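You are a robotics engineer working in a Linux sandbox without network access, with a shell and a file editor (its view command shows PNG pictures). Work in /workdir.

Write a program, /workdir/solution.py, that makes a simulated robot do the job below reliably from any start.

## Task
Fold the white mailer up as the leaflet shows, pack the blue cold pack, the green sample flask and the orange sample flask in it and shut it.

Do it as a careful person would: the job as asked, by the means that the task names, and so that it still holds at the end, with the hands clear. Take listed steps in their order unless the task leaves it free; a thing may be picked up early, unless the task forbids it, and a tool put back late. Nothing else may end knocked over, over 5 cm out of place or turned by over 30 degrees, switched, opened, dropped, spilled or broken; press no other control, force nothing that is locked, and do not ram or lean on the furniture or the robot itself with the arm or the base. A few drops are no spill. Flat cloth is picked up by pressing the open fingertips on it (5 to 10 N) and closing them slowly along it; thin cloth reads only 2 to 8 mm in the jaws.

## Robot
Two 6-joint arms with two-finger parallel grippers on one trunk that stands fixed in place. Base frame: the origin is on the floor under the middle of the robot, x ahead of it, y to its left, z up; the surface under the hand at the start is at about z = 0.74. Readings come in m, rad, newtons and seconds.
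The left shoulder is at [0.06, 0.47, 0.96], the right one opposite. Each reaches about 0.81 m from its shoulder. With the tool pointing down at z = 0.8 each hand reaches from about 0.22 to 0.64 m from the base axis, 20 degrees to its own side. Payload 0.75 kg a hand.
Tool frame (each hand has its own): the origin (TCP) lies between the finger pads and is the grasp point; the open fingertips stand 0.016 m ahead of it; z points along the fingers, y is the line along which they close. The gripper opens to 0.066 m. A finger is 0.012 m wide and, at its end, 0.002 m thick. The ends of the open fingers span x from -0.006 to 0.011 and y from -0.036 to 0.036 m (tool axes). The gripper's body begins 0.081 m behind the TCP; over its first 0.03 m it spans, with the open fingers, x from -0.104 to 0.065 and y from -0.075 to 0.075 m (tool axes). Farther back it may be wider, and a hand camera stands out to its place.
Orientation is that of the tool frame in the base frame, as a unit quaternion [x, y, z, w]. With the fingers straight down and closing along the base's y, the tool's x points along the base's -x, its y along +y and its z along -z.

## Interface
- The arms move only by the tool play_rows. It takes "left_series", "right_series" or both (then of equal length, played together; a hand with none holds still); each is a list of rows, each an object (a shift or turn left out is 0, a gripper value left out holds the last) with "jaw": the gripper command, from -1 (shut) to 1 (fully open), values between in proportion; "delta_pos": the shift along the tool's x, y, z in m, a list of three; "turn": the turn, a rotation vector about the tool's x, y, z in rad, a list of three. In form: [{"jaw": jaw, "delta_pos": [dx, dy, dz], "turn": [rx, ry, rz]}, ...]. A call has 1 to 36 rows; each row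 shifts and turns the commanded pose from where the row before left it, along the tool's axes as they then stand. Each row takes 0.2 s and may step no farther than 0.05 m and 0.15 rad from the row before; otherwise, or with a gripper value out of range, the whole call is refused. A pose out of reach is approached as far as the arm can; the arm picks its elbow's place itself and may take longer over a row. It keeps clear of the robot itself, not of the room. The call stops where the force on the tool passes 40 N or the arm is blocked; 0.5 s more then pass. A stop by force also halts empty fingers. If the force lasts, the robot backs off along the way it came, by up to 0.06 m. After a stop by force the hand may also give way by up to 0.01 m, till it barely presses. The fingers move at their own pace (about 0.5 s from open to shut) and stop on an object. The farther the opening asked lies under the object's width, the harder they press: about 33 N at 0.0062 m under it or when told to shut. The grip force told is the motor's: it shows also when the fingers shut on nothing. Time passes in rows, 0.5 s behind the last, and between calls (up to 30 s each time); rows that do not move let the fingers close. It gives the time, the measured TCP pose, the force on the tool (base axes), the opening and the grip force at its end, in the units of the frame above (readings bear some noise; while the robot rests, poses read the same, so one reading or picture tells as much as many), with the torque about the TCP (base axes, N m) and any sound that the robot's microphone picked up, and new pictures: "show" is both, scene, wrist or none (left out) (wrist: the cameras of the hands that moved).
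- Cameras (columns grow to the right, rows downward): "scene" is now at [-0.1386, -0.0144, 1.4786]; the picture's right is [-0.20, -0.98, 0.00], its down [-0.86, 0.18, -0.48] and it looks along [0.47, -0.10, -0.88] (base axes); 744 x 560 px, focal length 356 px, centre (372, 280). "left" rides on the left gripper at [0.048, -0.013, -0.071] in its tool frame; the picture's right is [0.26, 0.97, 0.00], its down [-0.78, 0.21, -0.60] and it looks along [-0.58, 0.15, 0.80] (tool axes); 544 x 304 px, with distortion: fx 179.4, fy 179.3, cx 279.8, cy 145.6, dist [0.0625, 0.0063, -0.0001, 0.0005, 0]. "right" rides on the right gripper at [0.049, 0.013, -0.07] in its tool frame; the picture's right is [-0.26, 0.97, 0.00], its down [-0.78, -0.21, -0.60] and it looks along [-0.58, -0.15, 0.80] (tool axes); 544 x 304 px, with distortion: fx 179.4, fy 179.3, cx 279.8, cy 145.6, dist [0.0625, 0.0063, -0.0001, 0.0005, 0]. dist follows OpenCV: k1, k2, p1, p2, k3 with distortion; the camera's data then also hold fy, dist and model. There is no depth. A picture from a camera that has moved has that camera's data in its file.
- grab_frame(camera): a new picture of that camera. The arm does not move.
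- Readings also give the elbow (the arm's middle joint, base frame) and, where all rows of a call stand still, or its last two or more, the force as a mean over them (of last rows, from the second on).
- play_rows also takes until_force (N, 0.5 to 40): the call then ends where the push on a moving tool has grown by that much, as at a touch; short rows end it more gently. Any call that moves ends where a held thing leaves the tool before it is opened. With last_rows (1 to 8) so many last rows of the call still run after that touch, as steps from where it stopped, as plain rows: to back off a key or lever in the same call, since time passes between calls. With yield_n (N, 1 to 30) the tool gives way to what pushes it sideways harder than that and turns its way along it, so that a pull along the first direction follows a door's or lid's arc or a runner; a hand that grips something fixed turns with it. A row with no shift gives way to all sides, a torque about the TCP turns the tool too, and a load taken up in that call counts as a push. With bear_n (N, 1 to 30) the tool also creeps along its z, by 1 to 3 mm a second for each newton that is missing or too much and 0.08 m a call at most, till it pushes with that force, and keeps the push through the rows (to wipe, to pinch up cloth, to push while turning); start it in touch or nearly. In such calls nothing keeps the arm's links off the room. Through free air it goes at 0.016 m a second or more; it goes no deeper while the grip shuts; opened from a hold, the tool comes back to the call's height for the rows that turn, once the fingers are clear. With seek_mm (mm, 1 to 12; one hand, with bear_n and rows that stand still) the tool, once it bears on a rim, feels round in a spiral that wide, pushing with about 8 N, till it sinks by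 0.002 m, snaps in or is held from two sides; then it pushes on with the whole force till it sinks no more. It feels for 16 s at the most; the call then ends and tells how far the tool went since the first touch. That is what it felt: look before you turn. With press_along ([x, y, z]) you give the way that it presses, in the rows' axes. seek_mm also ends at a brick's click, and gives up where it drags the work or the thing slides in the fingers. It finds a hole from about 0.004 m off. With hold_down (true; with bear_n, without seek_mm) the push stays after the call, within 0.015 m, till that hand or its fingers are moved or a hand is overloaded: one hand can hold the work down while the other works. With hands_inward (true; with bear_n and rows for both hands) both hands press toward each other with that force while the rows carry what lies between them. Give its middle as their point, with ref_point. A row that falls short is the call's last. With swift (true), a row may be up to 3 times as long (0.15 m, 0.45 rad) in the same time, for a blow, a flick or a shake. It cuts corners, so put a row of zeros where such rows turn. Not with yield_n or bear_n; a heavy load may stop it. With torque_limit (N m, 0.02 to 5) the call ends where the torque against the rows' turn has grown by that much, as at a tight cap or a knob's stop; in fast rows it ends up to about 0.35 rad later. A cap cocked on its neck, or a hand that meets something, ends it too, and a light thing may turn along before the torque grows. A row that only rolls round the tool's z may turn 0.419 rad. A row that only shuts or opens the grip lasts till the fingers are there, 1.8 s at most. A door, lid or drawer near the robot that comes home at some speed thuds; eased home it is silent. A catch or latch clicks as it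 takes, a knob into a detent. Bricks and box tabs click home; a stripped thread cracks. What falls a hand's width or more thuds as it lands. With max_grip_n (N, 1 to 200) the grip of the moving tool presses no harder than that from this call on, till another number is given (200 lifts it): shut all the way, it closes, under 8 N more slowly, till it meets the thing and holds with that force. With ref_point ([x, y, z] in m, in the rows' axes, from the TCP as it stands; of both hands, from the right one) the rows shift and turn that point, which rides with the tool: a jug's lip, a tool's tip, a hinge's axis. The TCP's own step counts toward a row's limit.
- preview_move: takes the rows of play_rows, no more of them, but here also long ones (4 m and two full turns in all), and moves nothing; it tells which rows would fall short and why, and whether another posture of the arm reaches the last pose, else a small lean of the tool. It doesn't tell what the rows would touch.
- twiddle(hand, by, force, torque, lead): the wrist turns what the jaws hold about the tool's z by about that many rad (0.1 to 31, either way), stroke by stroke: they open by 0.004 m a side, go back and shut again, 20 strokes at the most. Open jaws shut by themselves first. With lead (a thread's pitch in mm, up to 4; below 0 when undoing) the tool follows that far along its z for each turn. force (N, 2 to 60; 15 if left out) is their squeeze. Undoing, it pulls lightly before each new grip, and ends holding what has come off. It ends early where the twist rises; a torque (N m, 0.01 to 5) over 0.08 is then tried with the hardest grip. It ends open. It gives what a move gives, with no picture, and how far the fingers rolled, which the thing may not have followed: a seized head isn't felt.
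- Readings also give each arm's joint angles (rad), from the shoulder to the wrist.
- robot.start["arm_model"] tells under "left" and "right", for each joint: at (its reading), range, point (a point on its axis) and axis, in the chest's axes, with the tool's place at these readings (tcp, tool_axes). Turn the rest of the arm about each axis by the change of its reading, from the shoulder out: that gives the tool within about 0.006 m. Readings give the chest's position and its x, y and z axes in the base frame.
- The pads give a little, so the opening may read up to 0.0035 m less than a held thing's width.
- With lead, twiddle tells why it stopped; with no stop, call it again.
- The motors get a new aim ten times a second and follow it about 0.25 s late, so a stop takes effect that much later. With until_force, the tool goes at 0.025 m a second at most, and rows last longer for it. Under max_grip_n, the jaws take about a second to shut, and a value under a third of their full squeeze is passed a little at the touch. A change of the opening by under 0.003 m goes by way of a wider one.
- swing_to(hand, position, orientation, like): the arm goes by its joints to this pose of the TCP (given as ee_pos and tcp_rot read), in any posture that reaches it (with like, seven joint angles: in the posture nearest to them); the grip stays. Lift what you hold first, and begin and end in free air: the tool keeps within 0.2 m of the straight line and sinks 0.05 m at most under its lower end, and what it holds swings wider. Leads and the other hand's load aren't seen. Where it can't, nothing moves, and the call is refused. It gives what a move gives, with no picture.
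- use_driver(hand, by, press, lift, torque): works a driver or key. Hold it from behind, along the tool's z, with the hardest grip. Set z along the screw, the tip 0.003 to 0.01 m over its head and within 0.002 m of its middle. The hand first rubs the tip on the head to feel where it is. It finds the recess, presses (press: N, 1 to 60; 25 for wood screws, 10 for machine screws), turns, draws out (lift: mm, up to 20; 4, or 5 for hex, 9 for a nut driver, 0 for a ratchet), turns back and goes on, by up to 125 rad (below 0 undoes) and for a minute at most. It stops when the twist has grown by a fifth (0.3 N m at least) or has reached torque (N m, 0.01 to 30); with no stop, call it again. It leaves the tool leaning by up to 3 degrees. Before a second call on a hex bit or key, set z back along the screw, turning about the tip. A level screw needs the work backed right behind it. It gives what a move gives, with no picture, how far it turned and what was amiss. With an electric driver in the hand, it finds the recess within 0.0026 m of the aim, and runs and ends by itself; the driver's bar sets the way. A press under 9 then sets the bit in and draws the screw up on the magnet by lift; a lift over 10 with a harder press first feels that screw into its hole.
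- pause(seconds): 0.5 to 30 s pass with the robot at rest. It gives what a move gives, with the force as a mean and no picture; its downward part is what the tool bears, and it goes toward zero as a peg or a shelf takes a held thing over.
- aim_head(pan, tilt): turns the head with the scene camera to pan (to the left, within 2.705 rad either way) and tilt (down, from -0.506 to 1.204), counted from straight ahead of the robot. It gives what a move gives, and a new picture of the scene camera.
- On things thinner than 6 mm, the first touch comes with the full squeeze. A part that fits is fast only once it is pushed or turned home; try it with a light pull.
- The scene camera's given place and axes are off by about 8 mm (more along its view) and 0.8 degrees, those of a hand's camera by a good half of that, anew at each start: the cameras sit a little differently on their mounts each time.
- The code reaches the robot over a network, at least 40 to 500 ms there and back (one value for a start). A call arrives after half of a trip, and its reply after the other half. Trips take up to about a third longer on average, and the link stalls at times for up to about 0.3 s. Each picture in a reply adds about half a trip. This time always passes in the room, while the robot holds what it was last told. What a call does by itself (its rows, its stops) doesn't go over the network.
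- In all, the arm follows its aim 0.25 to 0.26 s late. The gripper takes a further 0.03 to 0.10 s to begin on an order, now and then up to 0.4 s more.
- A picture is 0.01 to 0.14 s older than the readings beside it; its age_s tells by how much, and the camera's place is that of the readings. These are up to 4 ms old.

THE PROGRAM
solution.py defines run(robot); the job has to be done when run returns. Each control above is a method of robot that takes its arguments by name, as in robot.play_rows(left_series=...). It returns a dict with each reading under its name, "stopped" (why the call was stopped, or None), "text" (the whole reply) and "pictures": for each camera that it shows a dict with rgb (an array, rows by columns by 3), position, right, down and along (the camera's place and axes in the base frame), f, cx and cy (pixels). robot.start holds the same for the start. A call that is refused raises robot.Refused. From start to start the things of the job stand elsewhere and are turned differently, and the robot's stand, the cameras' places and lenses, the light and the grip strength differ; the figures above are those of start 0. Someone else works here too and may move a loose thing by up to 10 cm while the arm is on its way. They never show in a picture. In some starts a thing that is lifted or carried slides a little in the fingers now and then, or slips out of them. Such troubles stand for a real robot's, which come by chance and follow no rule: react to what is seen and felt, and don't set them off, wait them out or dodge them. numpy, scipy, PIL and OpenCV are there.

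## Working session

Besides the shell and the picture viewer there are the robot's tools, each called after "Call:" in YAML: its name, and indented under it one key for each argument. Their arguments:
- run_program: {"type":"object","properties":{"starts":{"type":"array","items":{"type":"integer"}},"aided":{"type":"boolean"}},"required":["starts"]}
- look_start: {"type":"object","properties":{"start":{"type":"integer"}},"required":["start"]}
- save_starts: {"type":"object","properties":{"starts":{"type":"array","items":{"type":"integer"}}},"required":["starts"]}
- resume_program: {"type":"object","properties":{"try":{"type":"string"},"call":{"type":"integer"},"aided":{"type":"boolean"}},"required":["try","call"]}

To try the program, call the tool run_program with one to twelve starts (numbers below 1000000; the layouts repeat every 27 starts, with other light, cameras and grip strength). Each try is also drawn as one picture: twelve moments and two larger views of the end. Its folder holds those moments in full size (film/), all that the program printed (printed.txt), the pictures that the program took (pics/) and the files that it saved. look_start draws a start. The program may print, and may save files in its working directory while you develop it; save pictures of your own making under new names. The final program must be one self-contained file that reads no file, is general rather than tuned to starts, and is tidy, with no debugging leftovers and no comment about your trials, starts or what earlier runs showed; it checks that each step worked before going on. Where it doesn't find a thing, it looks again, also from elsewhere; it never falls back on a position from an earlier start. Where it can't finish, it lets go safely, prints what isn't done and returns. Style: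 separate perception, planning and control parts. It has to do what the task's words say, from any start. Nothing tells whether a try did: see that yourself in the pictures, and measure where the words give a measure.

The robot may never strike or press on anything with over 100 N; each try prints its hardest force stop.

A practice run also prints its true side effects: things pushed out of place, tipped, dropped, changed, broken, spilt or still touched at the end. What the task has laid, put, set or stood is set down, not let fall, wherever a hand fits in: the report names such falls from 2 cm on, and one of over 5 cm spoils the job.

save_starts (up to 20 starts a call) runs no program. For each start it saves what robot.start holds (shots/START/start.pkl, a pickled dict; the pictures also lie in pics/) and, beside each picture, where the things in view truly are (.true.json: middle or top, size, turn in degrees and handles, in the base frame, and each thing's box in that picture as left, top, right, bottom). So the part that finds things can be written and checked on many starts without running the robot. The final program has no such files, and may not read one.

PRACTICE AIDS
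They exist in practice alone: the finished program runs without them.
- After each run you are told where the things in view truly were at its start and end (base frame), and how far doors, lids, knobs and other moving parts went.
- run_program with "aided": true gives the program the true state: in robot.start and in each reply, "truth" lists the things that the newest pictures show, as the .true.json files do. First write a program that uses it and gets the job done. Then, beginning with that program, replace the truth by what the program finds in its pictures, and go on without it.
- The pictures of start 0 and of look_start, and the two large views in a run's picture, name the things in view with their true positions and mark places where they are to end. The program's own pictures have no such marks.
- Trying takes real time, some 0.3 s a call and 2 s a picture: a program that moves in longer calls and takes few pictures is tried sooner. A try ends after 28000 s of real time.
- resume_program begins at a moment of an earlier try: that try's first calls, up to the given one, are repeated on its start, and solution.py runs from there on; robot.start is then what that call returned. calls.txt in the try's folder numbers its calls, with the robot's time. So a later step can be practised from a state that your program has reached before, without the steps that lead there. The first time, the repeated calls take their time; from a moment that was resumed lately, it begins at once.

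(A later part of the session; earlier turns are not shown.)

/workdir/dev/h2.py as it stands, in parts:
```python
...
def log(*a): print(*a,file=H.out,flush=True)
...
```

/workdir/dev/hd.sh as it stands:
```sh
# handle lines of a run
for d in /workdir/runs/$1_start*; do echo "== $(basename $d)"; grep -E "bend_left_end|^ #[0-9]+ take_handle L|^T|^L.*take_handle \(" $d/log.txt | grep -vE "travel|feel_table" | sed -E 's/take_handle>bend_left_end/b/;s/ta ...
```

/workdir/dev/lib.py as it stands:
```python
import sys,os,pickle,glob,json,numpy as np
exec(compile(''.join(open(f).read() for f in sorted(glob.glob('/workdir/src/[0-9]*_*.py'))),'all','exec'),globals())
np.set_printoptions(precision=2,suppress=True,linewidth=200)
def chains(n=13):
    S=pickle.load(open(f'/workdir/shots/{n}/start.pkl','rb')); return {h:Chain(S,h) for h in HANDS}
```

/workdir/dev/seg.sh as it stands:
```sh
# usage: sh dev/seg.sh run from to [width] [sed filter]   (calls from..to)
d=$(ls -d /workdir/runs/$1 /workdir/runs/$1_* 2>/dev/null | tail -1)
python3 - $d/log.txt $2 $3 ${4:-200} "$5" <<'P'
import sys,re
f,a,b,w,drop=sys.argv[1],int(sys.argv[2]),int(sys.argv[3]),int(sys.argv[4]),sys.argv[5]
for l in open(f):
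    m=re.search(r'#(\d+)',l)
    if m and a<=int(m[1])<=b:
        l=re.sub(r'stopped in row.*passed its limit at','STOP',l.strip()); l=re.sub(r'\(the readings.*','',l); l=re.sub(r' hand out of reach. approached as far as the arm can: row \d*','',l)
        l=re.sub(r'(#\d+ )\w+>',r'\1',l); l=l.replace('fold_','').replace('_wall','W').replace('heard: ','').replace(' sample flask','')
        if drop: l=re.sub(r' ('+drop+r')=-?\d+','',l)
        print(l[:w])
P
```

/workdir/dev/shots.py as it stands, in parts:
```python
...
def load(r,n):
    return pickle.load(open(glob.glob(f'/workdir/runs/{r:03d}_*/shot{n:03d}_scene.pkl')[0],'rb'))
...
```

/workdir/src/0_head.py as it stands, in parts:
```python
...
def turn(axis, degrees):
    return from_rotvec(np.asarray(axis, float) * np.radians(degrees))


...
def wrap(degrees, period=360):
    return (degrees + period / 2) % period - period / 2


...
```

Call:
run_program:
  starts: [3,6,25,20]
  aided: true

```text
start 3: the program ran to its end; ended at 137 s after 79 calls; force stops 0; side effects: sample box left inner is still touched; picture: runs/109_start3/film.png
truly, at the start (base frame, m): white mailer middle [0.251, -0.166, 0.741], turned -104.0 degrees; blue cold pack middle [0.414, 0.066, 0.748], turned -27.0 degrees; white mailer inside top [0.255, -0.167, 0.743], turned -104.0 degrees; green sample flask middle [0.525, 0.015, 0.749], turned -95.0 degrees; orange sample flask middle [0.567, -0.419, 0.749], turned -91.0 degrees; white mailer right back ear middle [0.315, -0.303, 0.741], turned to 0.0 degrees (shut 90.0, open 0.0); white mailer left inner wall middle [0.303, 0.039, 0.741], turned to 0.0 degrees (shut 90.0, open 0.0); white mailer left wall top middle [0.293, 0.0, 0.741], turned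 to 0.0 degrees (shut 90.0, open 0.0); white mailer right lid wing middle [0.41, -0.32, 0.741], turned to 0.0 degrees (shut 90.0, open 0.0); white mailer left outer wall middle [0.283, -0.039, 0.741], turned to 0.0 degrees (shut 90.0, open 0.0); white mailer right wall top middle [0.209, -0.333, 0.741], turned to 0.0 degrees (shut 90.0, open 0.0); white mailer right outer wall middle [0.219, -0.293, 0.741], turned to 0.0 degrees (shut 90.0, open 0.0); white mailer right inner wall middle [0.199, -0.372, 0.741], turned to 0.0 degrees (shut 90.0, open 0.0); white mailer left back ear middle [0.372, -0.077, 0.741], turned to 0.0 degrees (shut 90.0, open 0.0); white mailer back wall middle [0.345, -0.19, 0.741], turned to -0.0 degrees (shut 90.0, open 0.0); white mailer lid middle [0.437, -0.213, 0.741], turned to -0.0 degrees (shut 90.0, open 0.0)
truly, at the end (base frame, m): white mailer middle [0.314, -0.228, 0.742], turned -88.0 degrees; blue cold pack middle [0.419, 0.111, 0.748], turned -27.0 degrees; white mailer inside top [0.318, -0.228, 0.743], turned -88.0 degrees; green sample flask middle [0.525, 0.015, 0.749], turned -95.0 degrees; orange sample flask middle [0.475, -0.462, 0.749], turned -91.0 degrees; white mailer left inner wall middle [0.307, -0.025, 0.773], turned to 30.4 degrees (shut 90.0, open 0.0); white mailer left wall top middle [0.308, -0.056, 0.748], turned to 5.9 degrees (shut 90.0, open 0.0); white mailer left outer wall middle [0.31, -0.097, 0.744], turned to 4.5 degrees (shut 90.0, open 0.0); white mailer back wall middle [0.411, -0.225, 0.741], turned to 0.0 degrees (shut 90.0, open 0.0); white mailer left back ear middle [0.405, -0.108, 0.742], turned to 0.0 degrees (shut 90.0, open 0.0); white mailer right outer wall middle [0.318, -0.359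, 0.742], turned to 0.1 degrees (shut 90.0, open 0.0); white mailer left front ear middle [0.215, -0.115, 0.742], turned to 0.0 degrees (shut 90.0, open 0.0); white mailer right back ear middle [0.413, -0.341, 0.742], turned to 0.4 degrees (shut 90.0, open 0.0); white mailer front wall middle [0.218, -0.231, 0.742], turned to 0.1 degrees (shut 90.0, open 0.0); white mailer right wall top middle [0.319, -0.4, 0.742], turned to -0.2 degrees (shut 90.0, open 0.0); white mailer right front ear middle [0.223, -0.347, 0.742], turned to 0.1 degrees (shut 90.0, open 0.0)
truly, parts that move: white mailer right back ear turns from 90 (shut) to 0 (open) degrees: 0 at the start, 0 to 0.5 on the way, 0.4 at the end; white mailer left inner wall turns from 90 (shut) to 0 (open) degrees: 0 at the start, 0 to 44 on the way, 30.4 at the end; white mailer left wall top turns from 90 (shut) to 0 (open) degrees: 0 at the start, -0.2 to 10.8 on the way, 5.9 at the end; white mailer right lid wing turns from 90 (shut) to 0 (open) degrees: 0 at the start, 0 to 0 on the way, 0 at the end; white mailer left outer wall turns from 90 (shut) to 0 (open) degrees: 0 at the start, -0.1 to 5.5 on the way, 4.5 at the end; white mailer right wall top turns from 90 (shut) to 0 (open) degrees: 0 at the start, -0.2 to 0 on the way, -0.2 at the end; white mailer right outer wall turns from 90 (shut) to 0 (open) degrees: 0 at the start, 0 to 0.2 on the way, 0.1 at the end; white mailer right inner wall turns from 90 (shut) to 0 (open) degrees: 0 at the start, 0 to 0 on the way, -0 at the end

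start 6: the program ran to its end; ended at 150 s after 79 calls; force stops 0; side effects: sample box left inner is still touched; picture: runs/109_start6/film.png
truly, at the start (base frame, m): white mailer middle [0.263, -0.204, 0.741], turned -91.0 degrees; blue cold pack middle [0.353, 0.103, 0.748], turned -2.0 degrees; white mailer inside top [0.267, -0.204, 0.743], turned -91.0 degrees; green sample flask middle [0.52, 0.022, 0.749], turned -88.0 degrees; orange sample flask middle [0.414, -0.417, 0.749], turned -76.0 degrees; white mailer right lid wing middle [0.451, -0.318, 0.741], turned to 0.0 degrees (shut 90.0, open 0.0); white mailer left inner wall middle [0.268, 0.008, 0.741], turned to 0.0 degrees (shut 90.0, open 0.0); white mailer left back ear middle [0.36, -0.089, 0.741], turned to 0.0 degrees (shut 90.0, open 0.0); white mailer left wall top middle [0.267, -0.032, 0.741], turned to 0.0 degrees (shut 90.0, open 0.0); white mailer right back ear middle [0.355, -0.322, 0.741], turned to 0.0 degrees (shut 90.0, open 0.0); white mailer left outer wall middle [0.266, -0.073, 0.741], turned to -0.0 degrees (shut 90.0, open 0.0); white mailer left lid wing middle [0.456, -0.098, 0.741], turned to 0.0 degrees (shut 90.0, open 0.0); white mailer lid middle [0.454, -0.208, 0.741], turned to -0.0 degrees (shut 90.0, open 0.0); white mailer right wall top middle [0.259, -0.375, 0.741], turned to 0.0 degrees (shut 90.0, open 0.0); white mailer right inner wall middle [0.258, -0.416, 0.741], turned to 0.0 degrees (shut 90.0, open 0.0); white mailer right outer wall middle [0.26, -0.335, 0.741], turned to -0.0 degrees (shut 90.0, open 0.0)
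truly, at the end (base frame, m): white mailer middle [0.301, -0.22, 0.742], turned -87.0 degrees; blue cold pack middle [0.413, 0.117, 0.748], turned -1.0 degrees; white mailer inside top [0.305, -0.219, 0.743], turned -87.0 degrees; green sample flask middle [0.52, 0.022, 0.749], turned -88.0 degrees; orange sample flask middle [0.465, -0.456, 0.749], turned -76.0 degrees; white mailer left inner wall middle [0.291, -0.017, 0.772], turned to 32.7 degrees (shut 90.0, open 0.0); white mailer left wall top middle [0.293, -0.048, 0.747], turned to 4.0 degrees (shut 90.0, open 0.0); white mailer left outer wall middle [0.295, -0.089, 0.744], turned to 4.1 degrees (shut 90.0, open 0.0); white mailer back wall middle [0.398, -0.215, 0.742], turned to 0.0 degrees (shut 90.0, open 0.0); white mailer left back ear middle [0.391, -0.099, 0.742], turned to 0.1 degrees (shut 90.0, open 0.0); white mailer front wall middle [0.205, -0.224, 0.742], turned to 0.1 degrees (shut 90.0, open 0.0); white mailer right outer wall middle [0.308, -0.35, 0.742], turned to 0.1 degrees (shut 90.0, open 0.0); white mailer left front ear middle [0.201, -0.108, 0.742], turned to 0.0 degrees (shut 90.0, open 0.0); white mailer right back ear middle [0.402, -0.331, 0.742], turned to 0.0 degrees (shut 90.0, open 0.0); white mailer right front ear middle [0.212, -0.34, 0.742], turned to -0.0 degrees (shut 90.0, open 0.0); white mailer right wall top middle [0.31, -0.391, 0.742], turned to -0.1 degrees (shut 90.0, open 0.0)
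truly, parts that move: white mailer right lid wing turns from 90 (shut) to 0 (open) degrees: 0 at the start, 0 to 0 on the way, 0 at the end; white mailer left inner wall turns from 90 (shut) to 0 (open) degrees: 0 at the start, 0 to 55.3 on the way, 32.7 at the end; white mailer left back ear turns from 90 (shut) to 0 (open) degrees: 0 at the start, 0 to 0.1 on the way, 0.1 at the end; white mailer left wall top turns from 90 (shut) to 0 (open) degrees: 0 at the start, -0.3 to 8.8 on the way, 4 at the end; white mailer right back ear turns from 90 (shut) to 0 (open) degrees: 0 at the start, 0 to 0 on the way, 0 at the end; white mailer left outer wall turns from 90 (shut) to 0 (open) degrees: -0 at the start, -0.1 to 4.8 on the way, 4.1 at the end; white mailer left lid wing turns from 90 (shut) to 0 (open) degrees: 0 at the start, 0 to 0 on the way, -0 at the end; white mailer lid turns from 90 (shut) to 0 (open) degrees: -0 at the start, -0 to -0 on the way, -0 at the end

start 25: the program ran to its end; ended at 187 s after 107 calls; force stops 1, the hardest at 40 N; side effects: sample box left inner is still touched; picture: runs/109_start25/film.png
truly, at the start (base frame, m): white mailer middle [0.281, -0.241, 0.741], turned -109.0 degrees; blue cold pack middle [0.377, 0.101, 0.748], turned 1.0 degrees; white mailer inside top [0.285, -0.243, 0.743], turned -109.0 degrees; green sample flask middle [0.468, -0.009, 0.749], turned -90.0 degrees; orange sample flask middle [0.555, -0.483, 0.749], turned -68.0 degrees; white mailer right lid wing middle [0.426, -0.407, 0.741], turned to 0.0 degrees (shut 90.0, open 0.0); white mailer right back ear middle [0.333, -0.382, 0.741], turned to 0.0 degrees (shut 90.0, open 0.0); white mailer left inner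 wall middle [0.349, -0.041, 0.741], turned to 0.0 degrees (shut 90.0, open 0.0); white mailer left wall top middle [0.336, -0.079, 0.741], turned to 0.0 degrees (shut 90.0, open 0.0); white mailer lid middle [0.462, -0.303, 0.741], turned to -0.0 degrees (shut 90.0, open 0.0); white mailer left front ear middle [0.228, -0.101, 0.741], turned to -0.0 degrees (shut 90.0, open 0.0); white mailer left outer wall middle [0.323, -0.117, 0.741], turned to -0.0 degrees (shut 90.0, open 0.0); white mailer back wall middle [0.372, -0.273, 0.741], turned to -0.0 degrees (shut 90.0, open 0.0); white mailer right outer wall middle [0.239, -0.366, 0.741], turned to -0.0 degrees (shut 90.0, open 0.0); white mailer right wall top middle [0.225, -0.404, 0.741], turned to 0.0 degrees (shut 90.0, open 0.0); white mailer right inner wall middle [0.212, -0.442, 0.741], turned to 0.0 degrees (shut 90.0, open 0.0)
truly, at the end (base frame, m): white mailer middle [0.312, -0.221, 0.742], turned -87.0 degrees; blue cold pack middle [0.42, 0.109, 0.748], turned 1.0 degrees; white mailer inside top [0.316, -0.221, 0.743], turned -87.0 degrees; green sample flask middle [0.468, -0.009, 0.749], turned -90.0 degrees; orange sample flask middle [0.481, -0.468, 0.749], turned -71.0 degrees; white mailer left inner wall middle [0.3, -0.018, 0.771], turned to 31.6 degrees (shut 90.0, open 0.0); white mailer left wall top middle [0.302, -0.05, 0.746], turned to 6.2 degrees (shut 90.0, open 0.0); white mailer left outer wall middle [0.304, -0.09, 0.743], turned to 3.0 degrees (shut 90.0, open 0.0); white mailer back wall middle [0.408, -0.215, 0.742], turned to 0.0 degrees (shut 90.0, open 0.0); white mailer front wall middle [0.215, -0.227, 0.742], turned to 0.1 degrees (shut 90.0, open 0.0); white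 mailer left back ear middle [0.4, -0.099, 0.742], turned to 0.5 degrees (shut 90.0, open 0.0); white mailer right outer wall middle [0.319, -0.352, 0.742], turned to 0.1 degrees (shut 90.0, open 0.0); white mailer left front ear middle [0.21, -0.11, 0.742], turned to 0.0 degrees (shut 90.0, open 0.0); white mailer right back ear middle [0.413, -0.332, 0.742], turned to 0.3 degrees (shut 90.0, open 0.0); white mailer right front ear middle [0.223, -0.343, 0.742], turned to 0.0 degrees (shut 90.0, open 0.0); white mailer right wall top middle [0.321, -0.393, 0.742], turned to -0.0 degrees (shut 90.0, open 0.0)
truly, parts that move: white mailer right lid wing turns from 90 (shut) to 0 (open) degrees: 0 at the start, 0 to 0.3 on the way, 0.3 at the end; white mailer right back ear turns from 90 (shut) to 0 (open) degrees: 0 at the start, 0 to 0.3 on the way, 0.3 at the end; white mailer left inner wall turns from 90 (shut) to 0 (open) degrees: 0 at the start, -0.6 to 43.4 on the way, 31.6 at the end; white mailer left wall top turns from 90 (shut) to 0 (open) degrees: 0 at the start, -0.5 to 9.3 on the way, 6.2 at the end; white mailer lid turns from 90 (shut) to 0 (open) degrees: -0 at the start, -0 to -0 on the way, -0 at the end; white mailer left front ear turns from 90 (shut) to 0 (open) degrees: -0 at the start, -0 to -0 on the way, 0 at the end; white mailer left outer wall turns from 90 (shut) to 0 (open) degrees: -0 at the start, -0.1 to 4.2 on the way, 3 at the end; white mailer back wall turns from 90 (shut) to 0 (open) degrees: -0 at the start, -0 to 0.1 on the way, 0 at the end

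start 20: the program ran to its end; ended at 149 s after 82 calls; force stops 0; side effects: sample box left inner is still touched; picture: runs/109_start20/film.png
truly, at the start (base frame, m): white mailer middle [0.276, -0.197, 0.741], turned -111.0 degrees; blue cold pack middle [0.383, 0.09, 0.748], turned 5.0 degrees; white mailer inside top [0.28, -0.199, 0.743], turned -111.0 degrees; green sample flask middle [0.517, 0.012, 0.749], turned -105.0 degrees; orange sample flask middle [0.526, -0.476, 0.749], turned -72.0 degrees; white mailer left inner wall middle [0.351, 0.001, 0.741], turned to 0.0 degrees (shut 90.0, open 0.0); white mailer left wall top middle [0.337, -0.036, 0.741], turned to 0.0 degrees (shut 90.0, open 0.0); white mailer left outer wall middle [0.322, -0.075, 0.741], turned to -0.0 degrees (shut 90.0, open 0.0); white mailer right lid wing middle [0.416, -0.368, 0.741], turned to 0.0 degrees (shut 90.0, open 0.0); white mailer left back ear middle [0.406, -0.122, 0.741], turned to 0.0 degrees (shut 90.0, open 0.0); white mailer left front ear middle [0.228, -0.055, 0.741], turned to -0.0 degrees (shut 90.0, open 0.0); white mailer right back ear middle [0.324, -0.34, 0.741], turned to 0.0 degrees (shut 90.0, open 0.0); white mailer lid middle [0.455, -0.265, 0.741], turned to -0.0 degrees (shut 90.0, open 0.0); white mailer back wall middle [0.366, -0.231, 0.741], turned to -0.0 degrees (shut 90.0, open 0.0); white mailer tuck flap middle [0.54, -0.297, 0.741], turned to -0.0 degrees (shut 90.0, open 0.0); white mailer right outer wall middle [0.23, -0.32, 0.741], turned to -0.0 degrees (shut 90.0, open 0.0)
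truly, at the end (base frame, m): white mailer middle [0.309, -0.219, 0.742], turned -91.0 degrees; blue cold pack middle [0.419, 0.117, 0.748], turned 5.0 degrees; white mailer inside top [0.313, -0.219, 0.743], turned -91.0 degrees; green sample flask middle [0.517, 0.012, 0.749], turned -105.0 degrees; orange sample flask middle [0.475, -0.465, 0.749], turned -72.0 degrees; white mailer left inner wall middle [0.314, -0.016, 0.775], turned to 31.0 degrees (shut 90.0, open 0.0); white mailer left wall top middle [0.313, -0.047, 0.751], turned to 3.6 degrees (shut 90.0, open 0.0); white mailer left outer wall middle [0.312, -0.088, 0.746], turned to 6.2 degrees (shut 90.0, open 0.0); white mailer back wall middle [0.406, -0.221, 0.742], turned to -0.0 degrees (shut 90.0, open 0.0); white mailer left back ear middle [0.407, -0.105, 0.742], turned to 0.0 degrees (shut 90.0, open 0.0); white mailer left front ear middle [0.216, -0.1, 0.742], turned to 0.0 degrees (shut 90.0, open 0.0); white mailer right back ear middle [0.401, -0.337, 0.742], turned to 0.1 degrees (shut 90.0, open 0.0); white mailer right outer wall middle [0.306, -0.35, 0.742], turned to 0.1 degrees (shut 90.0, open 0.0); white mailer front wall middle [0.213, -0.217, 0.742], turned to 0.1 degrees (shut 90.0, open 0.0); white mailer right wall top middle [0.305, -0.391, 0.742], turned to -0.0 degrees (shut 90.0, open 0.0); white mailer right front ear middle [0.211, -0.333, 0.742], turned to 0.1 degrees (shut 90.0, open 0.0)
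truly, parts that move: white mailer left inner wall turns from 90 (shut) to 0 (open) degrees: 0 at the start, -0.2 to 54.3 on the way, 31 at the end; white mailer left wall top turns from 90 (shut) to 0 (open) degrees: 0 at the start, -0.2 to 9.2 on the way, 3.6 at the end; white mailer left outer wall turns from 90 (shut) to 0 (open) degrees: -0 at the start, -0.1 to 7 on the way, 6.2 at the end; white mailer right lid wing turns from 90 (shut) to 0 (open) degrees: 0 at the start, 0 to 0 on the way, 0 at the end; white mailer left back ear turns from 90 (shut) to 0 (open) degrees: 0 at the start, 0 to 0 on the way, 0 at the end; white mailer left front ear turns from 90 (shut) to 0 (open) degrees: -0 at the start, -0 to -0 on the way, 0 at the end; white mailer right back ear turns from 90 (shut) to 0 (open) degrees: 0 at the start, 0 to 0.1 on the way, 0.1 at the end; white mailer lid turns from 90 (shut) to 0 (open) degrees: -0 at the start, -0 to -0 on the way, 0 at the end
```

```bash
cd /workdir; sh dev/hd.sh 109 110 16
```

```text
== 109_start20
 #65 b L3 [-5 21
 #66 b L3 [-5 21
 #67 b L3 [-5 21
 #68 b L3 [-6 19
 #69 b L3 [-8 18
 #70 b L2 [4 192
L #71 t133 b (30
 #76 h L2 [-11 2
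 #77 h L2 [-3 20
 #78 h L2 [-1 20
== 109_start25
 #68 b L3 [0 213
 #69 b L3 [-1 21
 #70 b L3 [-2 21
T #70 TROUBLE b:
 #92 b L3 [-3 21
 #93 b L3 [-3 21
 #94 b L3 [-3 20
 #95 b L3 [-3 19
 #96 b L2 [6 201
L #97 t174 b (30
 #101 h L2 [-5 2
 #102 h L2 [-3 2
 #103 h L2 [-1 2
== 109_start3
 #64 b L3 [-3 21
 #65 b L3 [-5 21
 #66 b L3 [-5 21
 #67 b L3 [-6 20
 #68 b L3 [-5 19
 #69 b L2 [7 198
L #70 t125 b (31
 #73 h L2 [0 218
 #74 h L2 [-6 21
 #75 h L2 [-3 20
== 109_start6
 #64 b L3 [-3 21
 #65 b L3 [-5 21
 #66 b L3 [-5 21
 #67 b L3 [-5 19
 #68 b L3 [-6 18
 #69 b L2 [5 194
L #70 t135 b (30
 #73 h L2 [-4 21
 #74 h L2 [-3 21
 #75 h L2 [-1 20
```

```bash
cd /workdir; sh dev/hd.sh 109 14 150
```

```text
== 109_start20
 #65 b L3 [-5 215 6] e[-5 -2 1] F[-4 22 11] R3 [33 -21 3] e[0 0 0] F[-4 -8 18] w65.4 (302 -216 -3.0)
 #66 b L3 [-5 215 10] e[-10 -1 -11] F[1 12 -6] R3 [33 -19 3] e[2 1 0] F[-2 -9 16] w65.2 (303 -219 -1.4) Lo=2
 #67 b L3 [-5 211 31] e[-12 7 -12] F[-2 18 -1] R3 [33 -18 3] e[2 2 0] F[-3 -13 17] w65.3 (303 -219 -0.7) Lt=9 Li=11
 #68 b L3 [-6 198 52] e[-12 7 -6] F[-10 31 14] R3 [32 -18 3] e[2 1 0] F[-2 -13 18] w65.8 (304 -220 -0.7) Lt=6 Li=34
 #69 b L3 [-8 181 68] e[-12 -1 2] F[-9 19 13] R3 [33 -17 3] e[3 2 0] F[-4 -10 15] w65.9 (304 -220 -1.1) Lt=4 Li=54
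 #70 b L2 [4 192 75] e[-1 2 -4] F[7 -14 -3] R2 [32 -17 3] e[2 2 0] F[-2 1 12] w65.9 (304 -220 -1.1) Li=24
L #71 t133 b (303 -220 -0.9) err (-1 0 0.2) Li=24/24 mis 0.0 |
 #76 h L2 [-11 210 16] e[-10 -7 0] F[-5 9 4] (304 -220 -0.9) Li=24
 #77 h L2 [-3 209 35] e[-2 -8 4] F[6 -8 -6] (304 -220 -0.9) Li=24
 #78 h L2 [-1 205 41] e[0 -5 5] F[1 -2 3] (304 -220 -0.9) Li=24
== 109_start25
 #68 b L3 [0 213 6] e[-1 -3 1] F[-5 21 11] R3 [38 -19 2] e[-1 -2 -1] F[-1 -6 16] w65.4 (303 -214 -1.0)
 #69 b L3 [-1 213 11] e[-11 -4 -10] F[2 9 -7] R3 [37 -13 2] e[-1 1 -1] F[-2 -11 15] w65.9 (304 -219 1.5) Lo=2
 #70 b L3 [-2 212 28] e[-14 0 -14] F[2 -4 2] R3 [36 -3 2] e[1 3 -1] F[-3 -1 2] w66.2 (307 -228 3.0) !! stopped in row 3 (right hand): the force on the
T #70 TROUBLE b: a move was stopped in row 3 (right hand): the force on the tool passed its limit at 40 N (the readings are from after the stop); the 
 #92 b L3 [-3 213 7] e[-3 0 1] F[-4 19 12] R3 [15 -20 2] e[2 -1 -1] F[-1 -9 16] w65.9 (306 -217 2.1)
 #93 b L3 [-3 214 11] e[-7 1 -11] F[2 9 -7] R3 [15 -17 2] e[2 1 -1] F[1 -10 16] w65.9 (306 -218 3.0) Lo=2
 #94 b L3 [-3 209 32] e[-7 7 -14] F[-3 17 -1] R3 [15 -17 2] e[2 1 -1] F[-1 -14 16] w66.0 (306 -218 3.2) Lt=9 Li=11
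 #95 b L3 [-3 192 59] e[-7 4 -3] F[-9 25 14] R3 [15 -16 2] e[2 2 -1] F[0 -13 16] w66.0 (306 -218 3.2) Lt=3 Li=43
 #96 b L2 [6 201 69] e[2 3 -4] F[2 -6 -3] R2 [15 -16 2] e[2 2 -1] F[0 -1 12] w65.9 (306 -218 3.2) Li=18
L #97 t174 b (307 -218 3.1) err (0 -0 -0.1) Li=16/18 mis 0.0 |
 #101 h L2 [-5 212 18] e[-6 -5 2] F[-5 7 3] (306 -218 3.2) Li=18
 #102 h L2 [-3 212 31] e[-4 -4 0] F[5 -8 -6] (306 -218 3.2) Li=18
 #103 h L2 [-1 208 37] e[-2 -2 1] F[1 -1 4] (306 -218 3.2) Li=18
== 109_start3
 #64 b L3 [-3 214 7] e[-2 -2 1] F[-5 21 9] R3 [31 -29 1] e[-3 0 -2] F[-4 -5 21] w65.1 (305 -214 -1.9)
 #65 b L3 [-5 214 11] e[-10 -1 -10] F[0 13 -6] R3 [30 -26 2] e[-2 1 -1] F[-2 -9 18] w65.6 (306 -217 -0.1) Lo=2
 #66 b L3 [-5 211 28] e[-14 3 -16] F[-2 18 -3] R3 [30 -21 1] e[1 2 -2] F[-3 -14 18] w65.8 (308 -222 1.7) Lt=8 Li=9
 #67 b L3 [-6 203 45] e[-12 8 -10] F[-14 34 11] R3 [30 -20 1] e[3 0 -2] F[-3 -14 17] w65.9 (310 -225 1.7) Lt=11 Li=22
 #68 b L3 [-5 191 60] e[-10 2 -1] F[-11 24 14] R3 [30 -18 1] e[4 -1 -2] F[-1 -10 14] w65.9 (311 -228 1.7) Lt=4 Li=44
 #69 b L2 [7 198 69] e[2 1 -4] F[7 -12 -2] R2 [29 -19 1] e[3 -2 -2] F[-1 0 12] w65.9 (311 -228 1.7) Li=18
L #70 t125 b (310 -228 1.9) err (-0 0 0.1) Li=17/18 mis 0.0 |
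 #73 h L2 [0 218 16] e[1 1 0] F[-3 9 3] (311 -228 1.6) Li=18
 #74 h L2 [-6 212 32] e[-5 -5 1] F[5 -8 -6] (311 -228 1.6) Li=18
 #75 h L2 [-3 208 38] e[-2 -3 2] F[0 -2 5] (311 -228 1.6) Li=18
== 109_start6
 #64 b L3 [-3 215 5] e[-1 0 0] F[-2 17 14] R3 [19 -20 2] e[-2 0 -1] F[-6 -8 17] w65.1 (299 -215 0.2)
 #65 b L3 [-5 214 12] e[-6 -2 -9] F[1 10 -6] R3 [19 -16 2] e[-1 2 -1] F[-3 -10 15] w66.0 (300 -218 1.4) Lo=3
 #66 b L3 [-5 210 30] e[-8 5 -14] F[-3 18 -2] R3 [19 -15 2] e[0 2 -1] F[-3 -12 14] w65.9 (301 -219 2.3) Lt=9 Li=11
 #67 b L3 [-5 199 51] e[-9 6 -6] F[-10 28 12] R3 [19 -12 2] e[1 3 -1] F[-5 -15 15] w65.9 (301 -221 2.7) Lt=6 Li=33
 #68 b L3 [-6 180 68] e[-9 -3 4] F[-8 18 13] R3 [19 -12 2] e[1 2 -1] F[-2 -8 12] w65.7 (301 -222 2.5) Lt=4 Li=55
 #69 b L2 [5 194 73] e[2 2 -4] F[6 -12 -3] R2 [19 -13 2] e[1 1 -1] F[-6 -2 11] w65.7 (302 -222 2.7) Li=24
L #70 t135 b (302 -222 2.9) err (-0 -0 0.2) Li=24/24 mis 0.0 |
 #73 h L2 [-4 215 15] e[-3 -2 0] F[-3 8 4] (302 -222 2.7) Li=24
 #74 h L2 [-3 213 33] e[-2 -3 2] F[5 -9 -5] (302 -222 2.7) Li=24
 #75 h L2 [-1 208 39] e[0 -2 3] F[1 -1 2] (302 -222 2.7) Li=24
```

```bash
cd /workdir; for d in runs/10[5-7]_start*; do grep -q "step 11" $d/log.txt || continue; echo "== $(basename $d)"; grep -E "^ #[0-9]+ shut|^L.* shut " $d/log.txt | tail -6 | grep -v travel | sed -E 's/ (LFe|RFe|LBe|RBe|Lo|Lt|Li|Ro|Rt|Ri|Lw|Rw)=-?[0-9]+//g;s/L5 .* R5/R5/' | cut -c1-120 | tail -5; done
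```

```text
== 106_start18
 #452 shut R2 [-60 -30 83] e[2 0 0] F[2 0 5] w66.0 
 #453 shut R1 [-61 -31 79] e[1 -1 -4] F[3 3 7] w66.0 
 #454 shut R1 [-61 -32 79] e[1 -2 -4] F[-2 -5 10] w66.0 
 #455 shut R11 [-64 -31 139] e[-2 -1 -4] F[0 0 -5] w66.0 
L #458 t804 shut (350 -91 -0.0) err (2 -0 -0.4) lid=103/nan flap=88/nan mis 0.007 0.006 |
== 106_start19
 #499 shut R2 [-46 -27 105] e[16 3 22] F[4 -3 28] w66.1 
 #500 shut R1 [-48 -26 105] e[14 4 22] F[-1 -9 16] w66.1 
 #501 shut R1 [-48 -26 105] e[14 4 22] F[0 -7 15] w66.1 
 #502 shut R11 [-62 -32 138] e[0 -2 -5] F[1 -1 -7] w66.1 
L #505 t1002 shut (353 -88 -1.7) err (68 16 -9.8) lid=91/nan flap=88/72 mis 0.796 0.356 0.338 0.338 0.339 |
== 106_start20
 #497 shut R2 [-57 -30 84] e[5 0 1] F[2 0 4] w65.7 
 #498 shut R1 [-58 -33 79] e[4 -3 -4] F[3 2 6] w65.8 
 #499 shut R1 [-58 -33 78] e[4 -3 -5] F[-3 -2 12] w65.3 
 #500 shut R12 [-61 -32 140] e[1 -2 -3] F[-1 0 -6] w65.5 
L #503 t938 shut (351 -84 -1.4) err (2 -1 0.1) lid=103/nan flap=88/nan mis 0.001 |
== 106_start21
 #423 shut R1 [-59 -31 80] e[3 -1 -3] F[2 2 5] w65.7 
 #424 shut R1 [-59 -31 77] e[3 -1 -6] F[-2 -2 9] w65.7 
 #425 shut R1 [-59 -32 77] e[3 -2 -6] F[-2 0 12] w65.6 
 #426 shut R11 [-62 -31 141] e[0 -1 -2] F[0 -1 -6] w65.9 
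L #429 t756 shut (351 -87 -0.5) err (1 -1 -0.1) lid=104/nan flap=81/nan mis 0.007 0.007 |
== 106_start22
 #441 shut R1 [-59 -32 81] e[3 -2 -2] F[0 1 4] w65.9 
 #442 shut R1 [-60 -34 77] e[2 -4 -6] F[-2 -3 7] w65.9 
 #443 shut R1 [-60 -35 77] e[2 -5 -6] F[2 3 12] w65.4 
 #444 shut R12 [-62 -32 141] e[0 -2 -2] F[0 0 -5] w66.1 
L #447 t762 shut (360 -87 0.7) err (2 -0 0.4) lid=104/nan flap=88/nan mis 0.021 0.021 |
== 106_start23
 #486 shut R2 [-57 -31 85] e[5 -1 2] F[2 1 5] w65.9 
 #487 shut R1 [-58 -33 80] e[4 -3 -3] F[0 -1 4] w65.9 
 #488 shut R1 [-59 -34 77] e[3 -4 -6] F[2 3 12] w66.0 
 #489 shut R11 [-61 -31 141] e[1 -1 -2] F[1 -1 -4] w66.2 
L #492 t865 shut (355 -89 -0.9) err (1 -1 0.2) lid=103/nan flap=88/nan mis 0.004 |
== 107_start16
 #417 shut R1 [-50 -31 80] e[3 -1 -3] F[2 1 5] w66.5 (354 -86 -0.5) F=85 lid=91 flap=88
 #418 shut R1 [-50 -31 78] e[3 -1 -5] F[2 0 9] w66.5 (354 -86 -0.5) F=85 lid=93 flap=87
 #419 shut R1 [-50 -31 78] e[3 -1 -5] F[3 3 14] w65.4 (354 -86 -0.5) F=85 lid=93 flap=87
 #420 shut R12 [-54 -31 139] e[-1 -1 -4] F[0 -1 -7] w66.0 (354 -86 -0.5) F=85 lid=93 flap=87
L #423 t734 shut (356 -88 -0.9) err (2 -2 -0.0) lid=105/nan flap=88/nan mis 0.009 0.009 |
== 107_start19
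 #409 shut R2 [-48 -29 85] e[3 1 2] F[2 2 5] w66.2 (349 -87 -3.8) F=85 lid=89 flap=89
 #410 shut R1 [-48 -30 81] e[3 0 -2] F[2 2 5] w66.2 (349 -87 -3.8) F=85 lid=93 flap=86
 #411 shut R1 [-49 -31 79] e[2 -1 -4] F[2 1 10] w65.8 (349 -87 -3.8) F=85 lid=94 flap=86
 #412 shut R12 [-51 -31 140] e[0 -1 -3] F[2 1 -5] w66.2 (348 -87 -4.0) F=85 lid=94 flap=86
L #415 t761 shut (350 -88 -3.8) err (2 -1 -0.0) lid=105/nan flap=88/nan mis 0.0 |
== 107_start20
 #463 shut R2 [-48 -31 85] e[5 0 2] F[2 0 5] w65.7 (352 -81 -0.7) F=85 lid=89 flap=90
 #464 shut R1 [-49 -32 79] e[4 -1 -4] F[3 2 5] w66.0 (352 -81 -0.7) F=85 lid=93 flap=87
 #465 shut R1 [-48 -32 79] e[5 -1 -4] F[2 3 11] w65.5 (352 -81 -0.7) F=85 lid=93 flap=86
 #466 shut R11 [-53 -34 139] e[0 -3 -4] F[1 0 -5] w65.6 (352 -81 -0.7) F=85 lid=93 flap=86
L #469 t904 shut (354 -83 -1.1) err (1 -1 -0.5) lid=103/nan flap=88/nan mis 0.002 |
== 107_start23
 #412 shut R2 [-50 -30 86] e[3 -1 3] F[1 1 5] w65.9 (350 -88 -1.1) F=85 lid=87 flap=92
 #413 shut R1 [-51 -32 80] e[3 -3 -3] F[2 2 5] w65.9 (350 -88 -1.0) F=85 lid=91 flap=88
 #414 shut R1 [-51 -32 78] e[3 -3 -5] F[1 2 10] w65.5 (350 -89 -1.0) F=85 lid=92 flap=87
 #415 shut R12 [-54 -31 141] e[0 -2 -2] F[2 -1 -5] w66.3 (350 -88 -0.7) F=85 lid=92 flap=87
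L #418 t770 shut (351 -89 -0.8) err (1 -1 0.4) lid=103/nan flap=88/nan mis 0.004 |
== 107_start24
 #428 shut R2 [-50 -30 86] e[5 0 3] F[2 1 5] w65.6 (355 -84 -1.7) F=85 lid=88 flap=90
 #429 shut R1 [-52 -32 80] e[3 -2 -3] F[3 2 6] w65.7 (355 -84 -1.7) F=85 lid=92 flap=87
 #430 shut R1 [-51 -33 77] e[4 -3 -6] F[4 5 10] w65.1 (355 -84 -1.7) F=85 lid=94 flap=85
 #431 shut R11 [-54 -31 140] e[1 -1 -3] F[0 0 -4] w65.3 (355 -84 -1.6) F=85 lid=94 flap=85
L #434 t856 shut (356 -84 -1.5) err (1 -0 -0.0) lid=105/nan flap=88/nan mis 0.002 |
== 107_start3
 #511 shut R1 [-52 -30 81] e[3 -2 -2] F[2 3 6] w66.1 (348 -87 -1.1) F=84 lid=88 flap=91
 #512 shut R1 [-53 -32 77] e[2 -4 -6] F[3 4 6] w66.1 (348 -87 -1.1) F=84 lid=91 flap=88
 #513 shut R1 [-53 -32 76] e[2 -4 -7] F[2 4 12] w65.8 (348 -87 -1.1) F=84 lid=91 flap=88
 #514 shut R12 [-54 -30 140] e[1 -2 -3] F[0 0 -6] w65.7 (348 -87 -1.3) F=84 lid=91 flap=88
L #517 t884 shut (349 -87 -0.8) err (1 0 0.4) lid=105/nan flap=88/nan mis 0.003 |
== 107_start4
 #405 shut R1 [-51 -32 80] e[2 -1 -3] F[1 2 5] w66.0 (354 -86 -1.3) F=85 lid=90 flap=89
 #406 shut R1 [-51 -33 77] e[2 -2 -6] F[1 3 9] w65.5 (354 -86 -1.3) F=85 lid=92 flap=88
 #407 shut R1 [-51 -33 77] e[2 -2 -6] F[2 2 12] w65.4 (354 -86 -1.3) F=85 lid=92 flap=88
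 #408 shut R11 [-54 -32 141] e[-1 0 -2] F[0 0 -5] w65.8 (353 -86 -1.5) F=85 lid=92 flap=88
L #411 t854 shut (356 -87 -1.2) err (3 -2 0.6) lid=102/nan flap=88/nan mis 0.0 |
== 107_start6
 #432 shut R3 [-40 -32 94] e[4 -3 1] F[1 -1 -3] w66.2 (358 -87 0.0) F=84 lid=65 flap=102
 #433 shut R5 [-52 -30 99] e[4 -1 0] F[-6 -7 2] w66.2 (356 -87 -0.4) F=84 lid=76 flap=99
 #434 shut R2 [-53 -30 88] e[4 -1 5] F[1 -1 12] w65.4 (355 -88 -0.7) F=84 lid=84 flap=94
 #435 shut R12 [-57 -32 138] e[0 -2 -5] F[0 0 -6] w66.1 (355 -88 -0.5) F=84 lid=84 flap=94
L #438 t850 shut (355 -88 -0.4) err (1 -0 0.7) lid=105/nan flap=88/nan mis 0.0 |
```

```bash
cd /workdir; cat > dev/items.py <<'E'
import pickle,re,glob,sys,os,numpy as np
exec(open('/workdir/dev/lib.py').read())
for d in sorted(glob.glob(f'/workdir/runs/{sys.argv[1]}_start*')):
    L=open(d+'/log.txt').read(); m=re.search(r'S ck#(\d+).*step 11',L)
    if not m: continue
    n0=int(m[1]); out={}; wings={}
    for f in sorted(glob.glob(d+'/shot*.pkl')):
        n=int(re.search(r'shot(\d+)',f)[1])
        if n<n0-25 or n>n0+8: continue
        s=pickle.load(open(f,'rb')); T={t['name']:t for t in s['truth'] or []}
        if 'white mailer' not in T: continue
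        b=T['white mailer']; 
        for k,t in T.items():
            if 'wing' in k: wings[k[13]]=round(t['now'])
            if 'flask' in k or 'cold' in k:
                p=turn(Z,-(b['yaw']+90))@(np.array(t['centre'])-b['centre'])*1e3
                out[k[:2]]=(round(p[0]),round(p[1]),round(p[2]),round(wrap(t['yaw']-b['yaw']-90,180)),t['tilt'])
    print(os.path.basename(d),out,wings)
E
python3 dev/items.py '10[5-7]' | sed "s/np.int64//g;s/'//g"; sh dev/seg.sh 107_start6 300 345 170
```

```text
106_start18 {bl: (-1, 31, 10, -2, 0), gr: (2, -32, 11, -2, 0), or: (2, 20, 28, 0, 0)} {r: 94, l: 104}
106_start19 {bl: (1, 17, 10, 0, 0), gr: (1, -35, 11, 0, 0), or: (1, 20, 28, 1, 0)} {r: 94, l: 104}
106_start20 {bl: (3, 35, 10, -1, 0), gr: (-1, -32, 11, 0, 0), or: (2, 21, 28, 0, 0)} {r: 94, l: 104}
106_start21 {bl: (1, 35, 10, 0, 0), gr: (-1, -30, 11, -1, 0), or: (5, 21, 28, 0, 0)} {r: 94, l: 104}
106_start22 {bl: (3, 33, 10, -3, 0), gr: (4, -30, 11, -2, 0), or: (6, 21, 28, 0, 0)} {r: 94, l: 104}
106_start23 {bl: (-2, 35, 10, 0, 0), gr: (0, -31, 11, 0, 0), or: (2, 19, 28, 1, 0)} {r: 94, l: 104}
107_start16 {bl: (-3, 33, 9, -1, 2), gr: (2, -30, 11, -1, 2), or: (5, 22, 27, 0, 2)} {r: 94, l: 104}
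107_start19 {bl: (0, 35, 9, -1, 1), gr: (0, -31, 10, -1, 1), or: (3, 21, 27, -1, 1)} {r: 94, l: 104}
107_start20 {bl: (-2, 37, 9, -1, 1), gr: (1, -29, 11, -1, 1), or: (5, 23, 27, 0, 1)} {r: 95, l: 104}
107_start23 {bl: (1, 37, 10, -1, 0), gr: (0, -31, 11, -1, 0), or: (3, 19, 27, 0, 0)} {r: 94, l: 104}
107_start24 {bl: (1, 36, 9, -2, 2), gr: (2, -27, 12, -2, 2), or: (6, 23, 27, -2, 2)} {r: 96, l: 104}
107_start3 {bl: (2, 33, 10, -1, 1), gr: (3, -30, 11, 0, 1), or: (5, 23, 28, -1, 1)} {r: 94, l: 104}
107_start4 {bl: (0, 28, 10, -1, 1), gr: (-1, -29, 11, 0, 1), or: (2, 22, 28, 1, 1)} {r: 95, l: 104}
107_start6 {bl: (2, 38, 9, -1, 1), gr: (1, -31, 11, -2, 1), or: (1, 22, 27, 0, 1)} {r: 95, l: 104}
#300 slide_byW R15 [-38 -306 48] e[-1 2 0] F[2 3 3] w8.6
L #301 t551 pack>bring_box>slide_byW (340 -277 -0.4) err (3 0 -0.0) mis 0.0 |
#302 let_go R5 [-14 -91 127] e[-3 1 -1] F[-1 1 -5] w33.9
I #303 blue ['scene'] (410 113 -1.3) true (412 115 -1.1) 0
#304 travel R25 [18 -171 206] e[-3 2 -4] F[-4 0 -2] w65.8
#305 travel L6 [44 413 77] e[-2 1 -1] F[-7 7 1] w65.7
I #306 blue ['left'] (411 115 -0.6) true (412 115 -1.1) 0
#307 drag L2 [65 392 26] e[-3 0 0] F[-6 7 2] w27.8
#308 drag L3 [67 391 16] e[-1 -1 -2] F[-4 3 4] w27.8
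#309 drag L1 [67 391 16] e[-1 -1 -2] F[3 -4 11] w27.8
#310 drag L13 [36 258 72] e[-2 1 -6] F[0 -2 -5] w27.8
#311 travel L8 [-24 478 221] e[0 1 1] F[6 -7 0] w65.8
I #312 blue ['scene'] (381 -17 0.7) true (383 -16 -1.1) 0
#313 travel R30 [70 259 74] e[1 -2 -4] F[-13 -16 0] w65.8
I #314 blue ['right'] (381 -15 0.0) true (383 -16 -1.1) 0
#315 pick_up R2 [38 261 22] e[-1 -1 -6] F[12 15 -4] w65.8
#316 pick_up R1 [39 262 27] e[0 0 -1] F[11 15 -5] w65.8
#317 pick_up R2 [41 263 10] e[2 1 5] F[-1 0 2] w65.8
#318 pinch R2 [40 261 7] e[1 -1 2] F[-4 -5 3] w54.6
L #319 t589 pack>set_in (338 -277 -0.4) err (1 1 0.2) mis 0.006 0.006 |
#320 travel R13 [-11 164 43] e[1 -1 1] F[7 10 -5] w54.6
L #321 t595 pack>set_in (338 -278 -0.9) err (1 -0 -0.3) mis 0.0 |
#322 set_in R12 [-2 24 105] e[0 0 1] F[8 7 -3] w54.6
#323 set_in R20 [1 26 9] e[0 2 3] F[1 1 2] w54.6  !! stopped in row 20 (right hand): the force on the tool changed by as much as was asked; the commanded pose now
#324 set_in R1 [1 26 9] e[0 2 3] F[2 1 3] w54.6  !! stopped in row 1 (right hand): the force on the tool changed by as much as was asked; the commanded pose now l
#325 set_in R8 [-1 21 108] e[-2 -3 -2] F[-2 0 -5] w60.6
#326 travel R2 [-5 18 124] e[0 -2 -1] F[8 4 -1] w65.4
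S ck#328 t612 real 946 step 8: pack the green
L #329 t612 pack>bring_box (338 -277 -0.4) err (2 1 0.2) mis 0.001 |
I #330 green ['scene'] (520 19 270.2) true (521 19 -88.1) 0
#331 travel R27 [19 -171 204] e[-4 2 -6] F[-8 0 -2] w65.4
#332 travel L8 [156 318 73] e[-2 0 -5] F[-9 9 1] w65.8
I #333 green ['left'] (521 19 272.2) true (521 19 -88.1) 0
#334 drag L3 [179 298 23] e[-1 1 -3] F[-11 12 2] w27.5
#335 drag L3 [181 296 19] e[1 -1 1] F[-2 3 8] w27.6
#336 drag L13 [37 258 71] e[-3 1 -7] F[1 -1 -4] w27.7
#337 travel L8 [-21 478 220] e[1 1 0] F[7 -7 0] w65.9
I #338 green ['scene'] (390 -16 274.0) true (389 -15 -87.1) 0
#339 travel R20 [50 233 76] e[-2 1 -2] F[2 2 3] w65.4
I #340 green ['right'] (388 -11 273.1) true (389 -15 -87.1) 0
#341 pick_up R3 [48 261 24] e[0 -5 -4] F[-11 -15 1] w65.4
#342 pick_up R1 [48 266 27] e[0 0 -1] F[-5 -9 -1] w65.4
#343 pick_up R2 [47 267 5] e[-1 1 0] F[-5 -7 2] w65.4
#344 pinch R2 [46 265 2] e[-2 -1 -3] F[-3 -4 2] w44.2
L #345 t649 pack>set_in (338 -277 -0.6) err (1 1 0.0) mis 0.012 0.012 |
```

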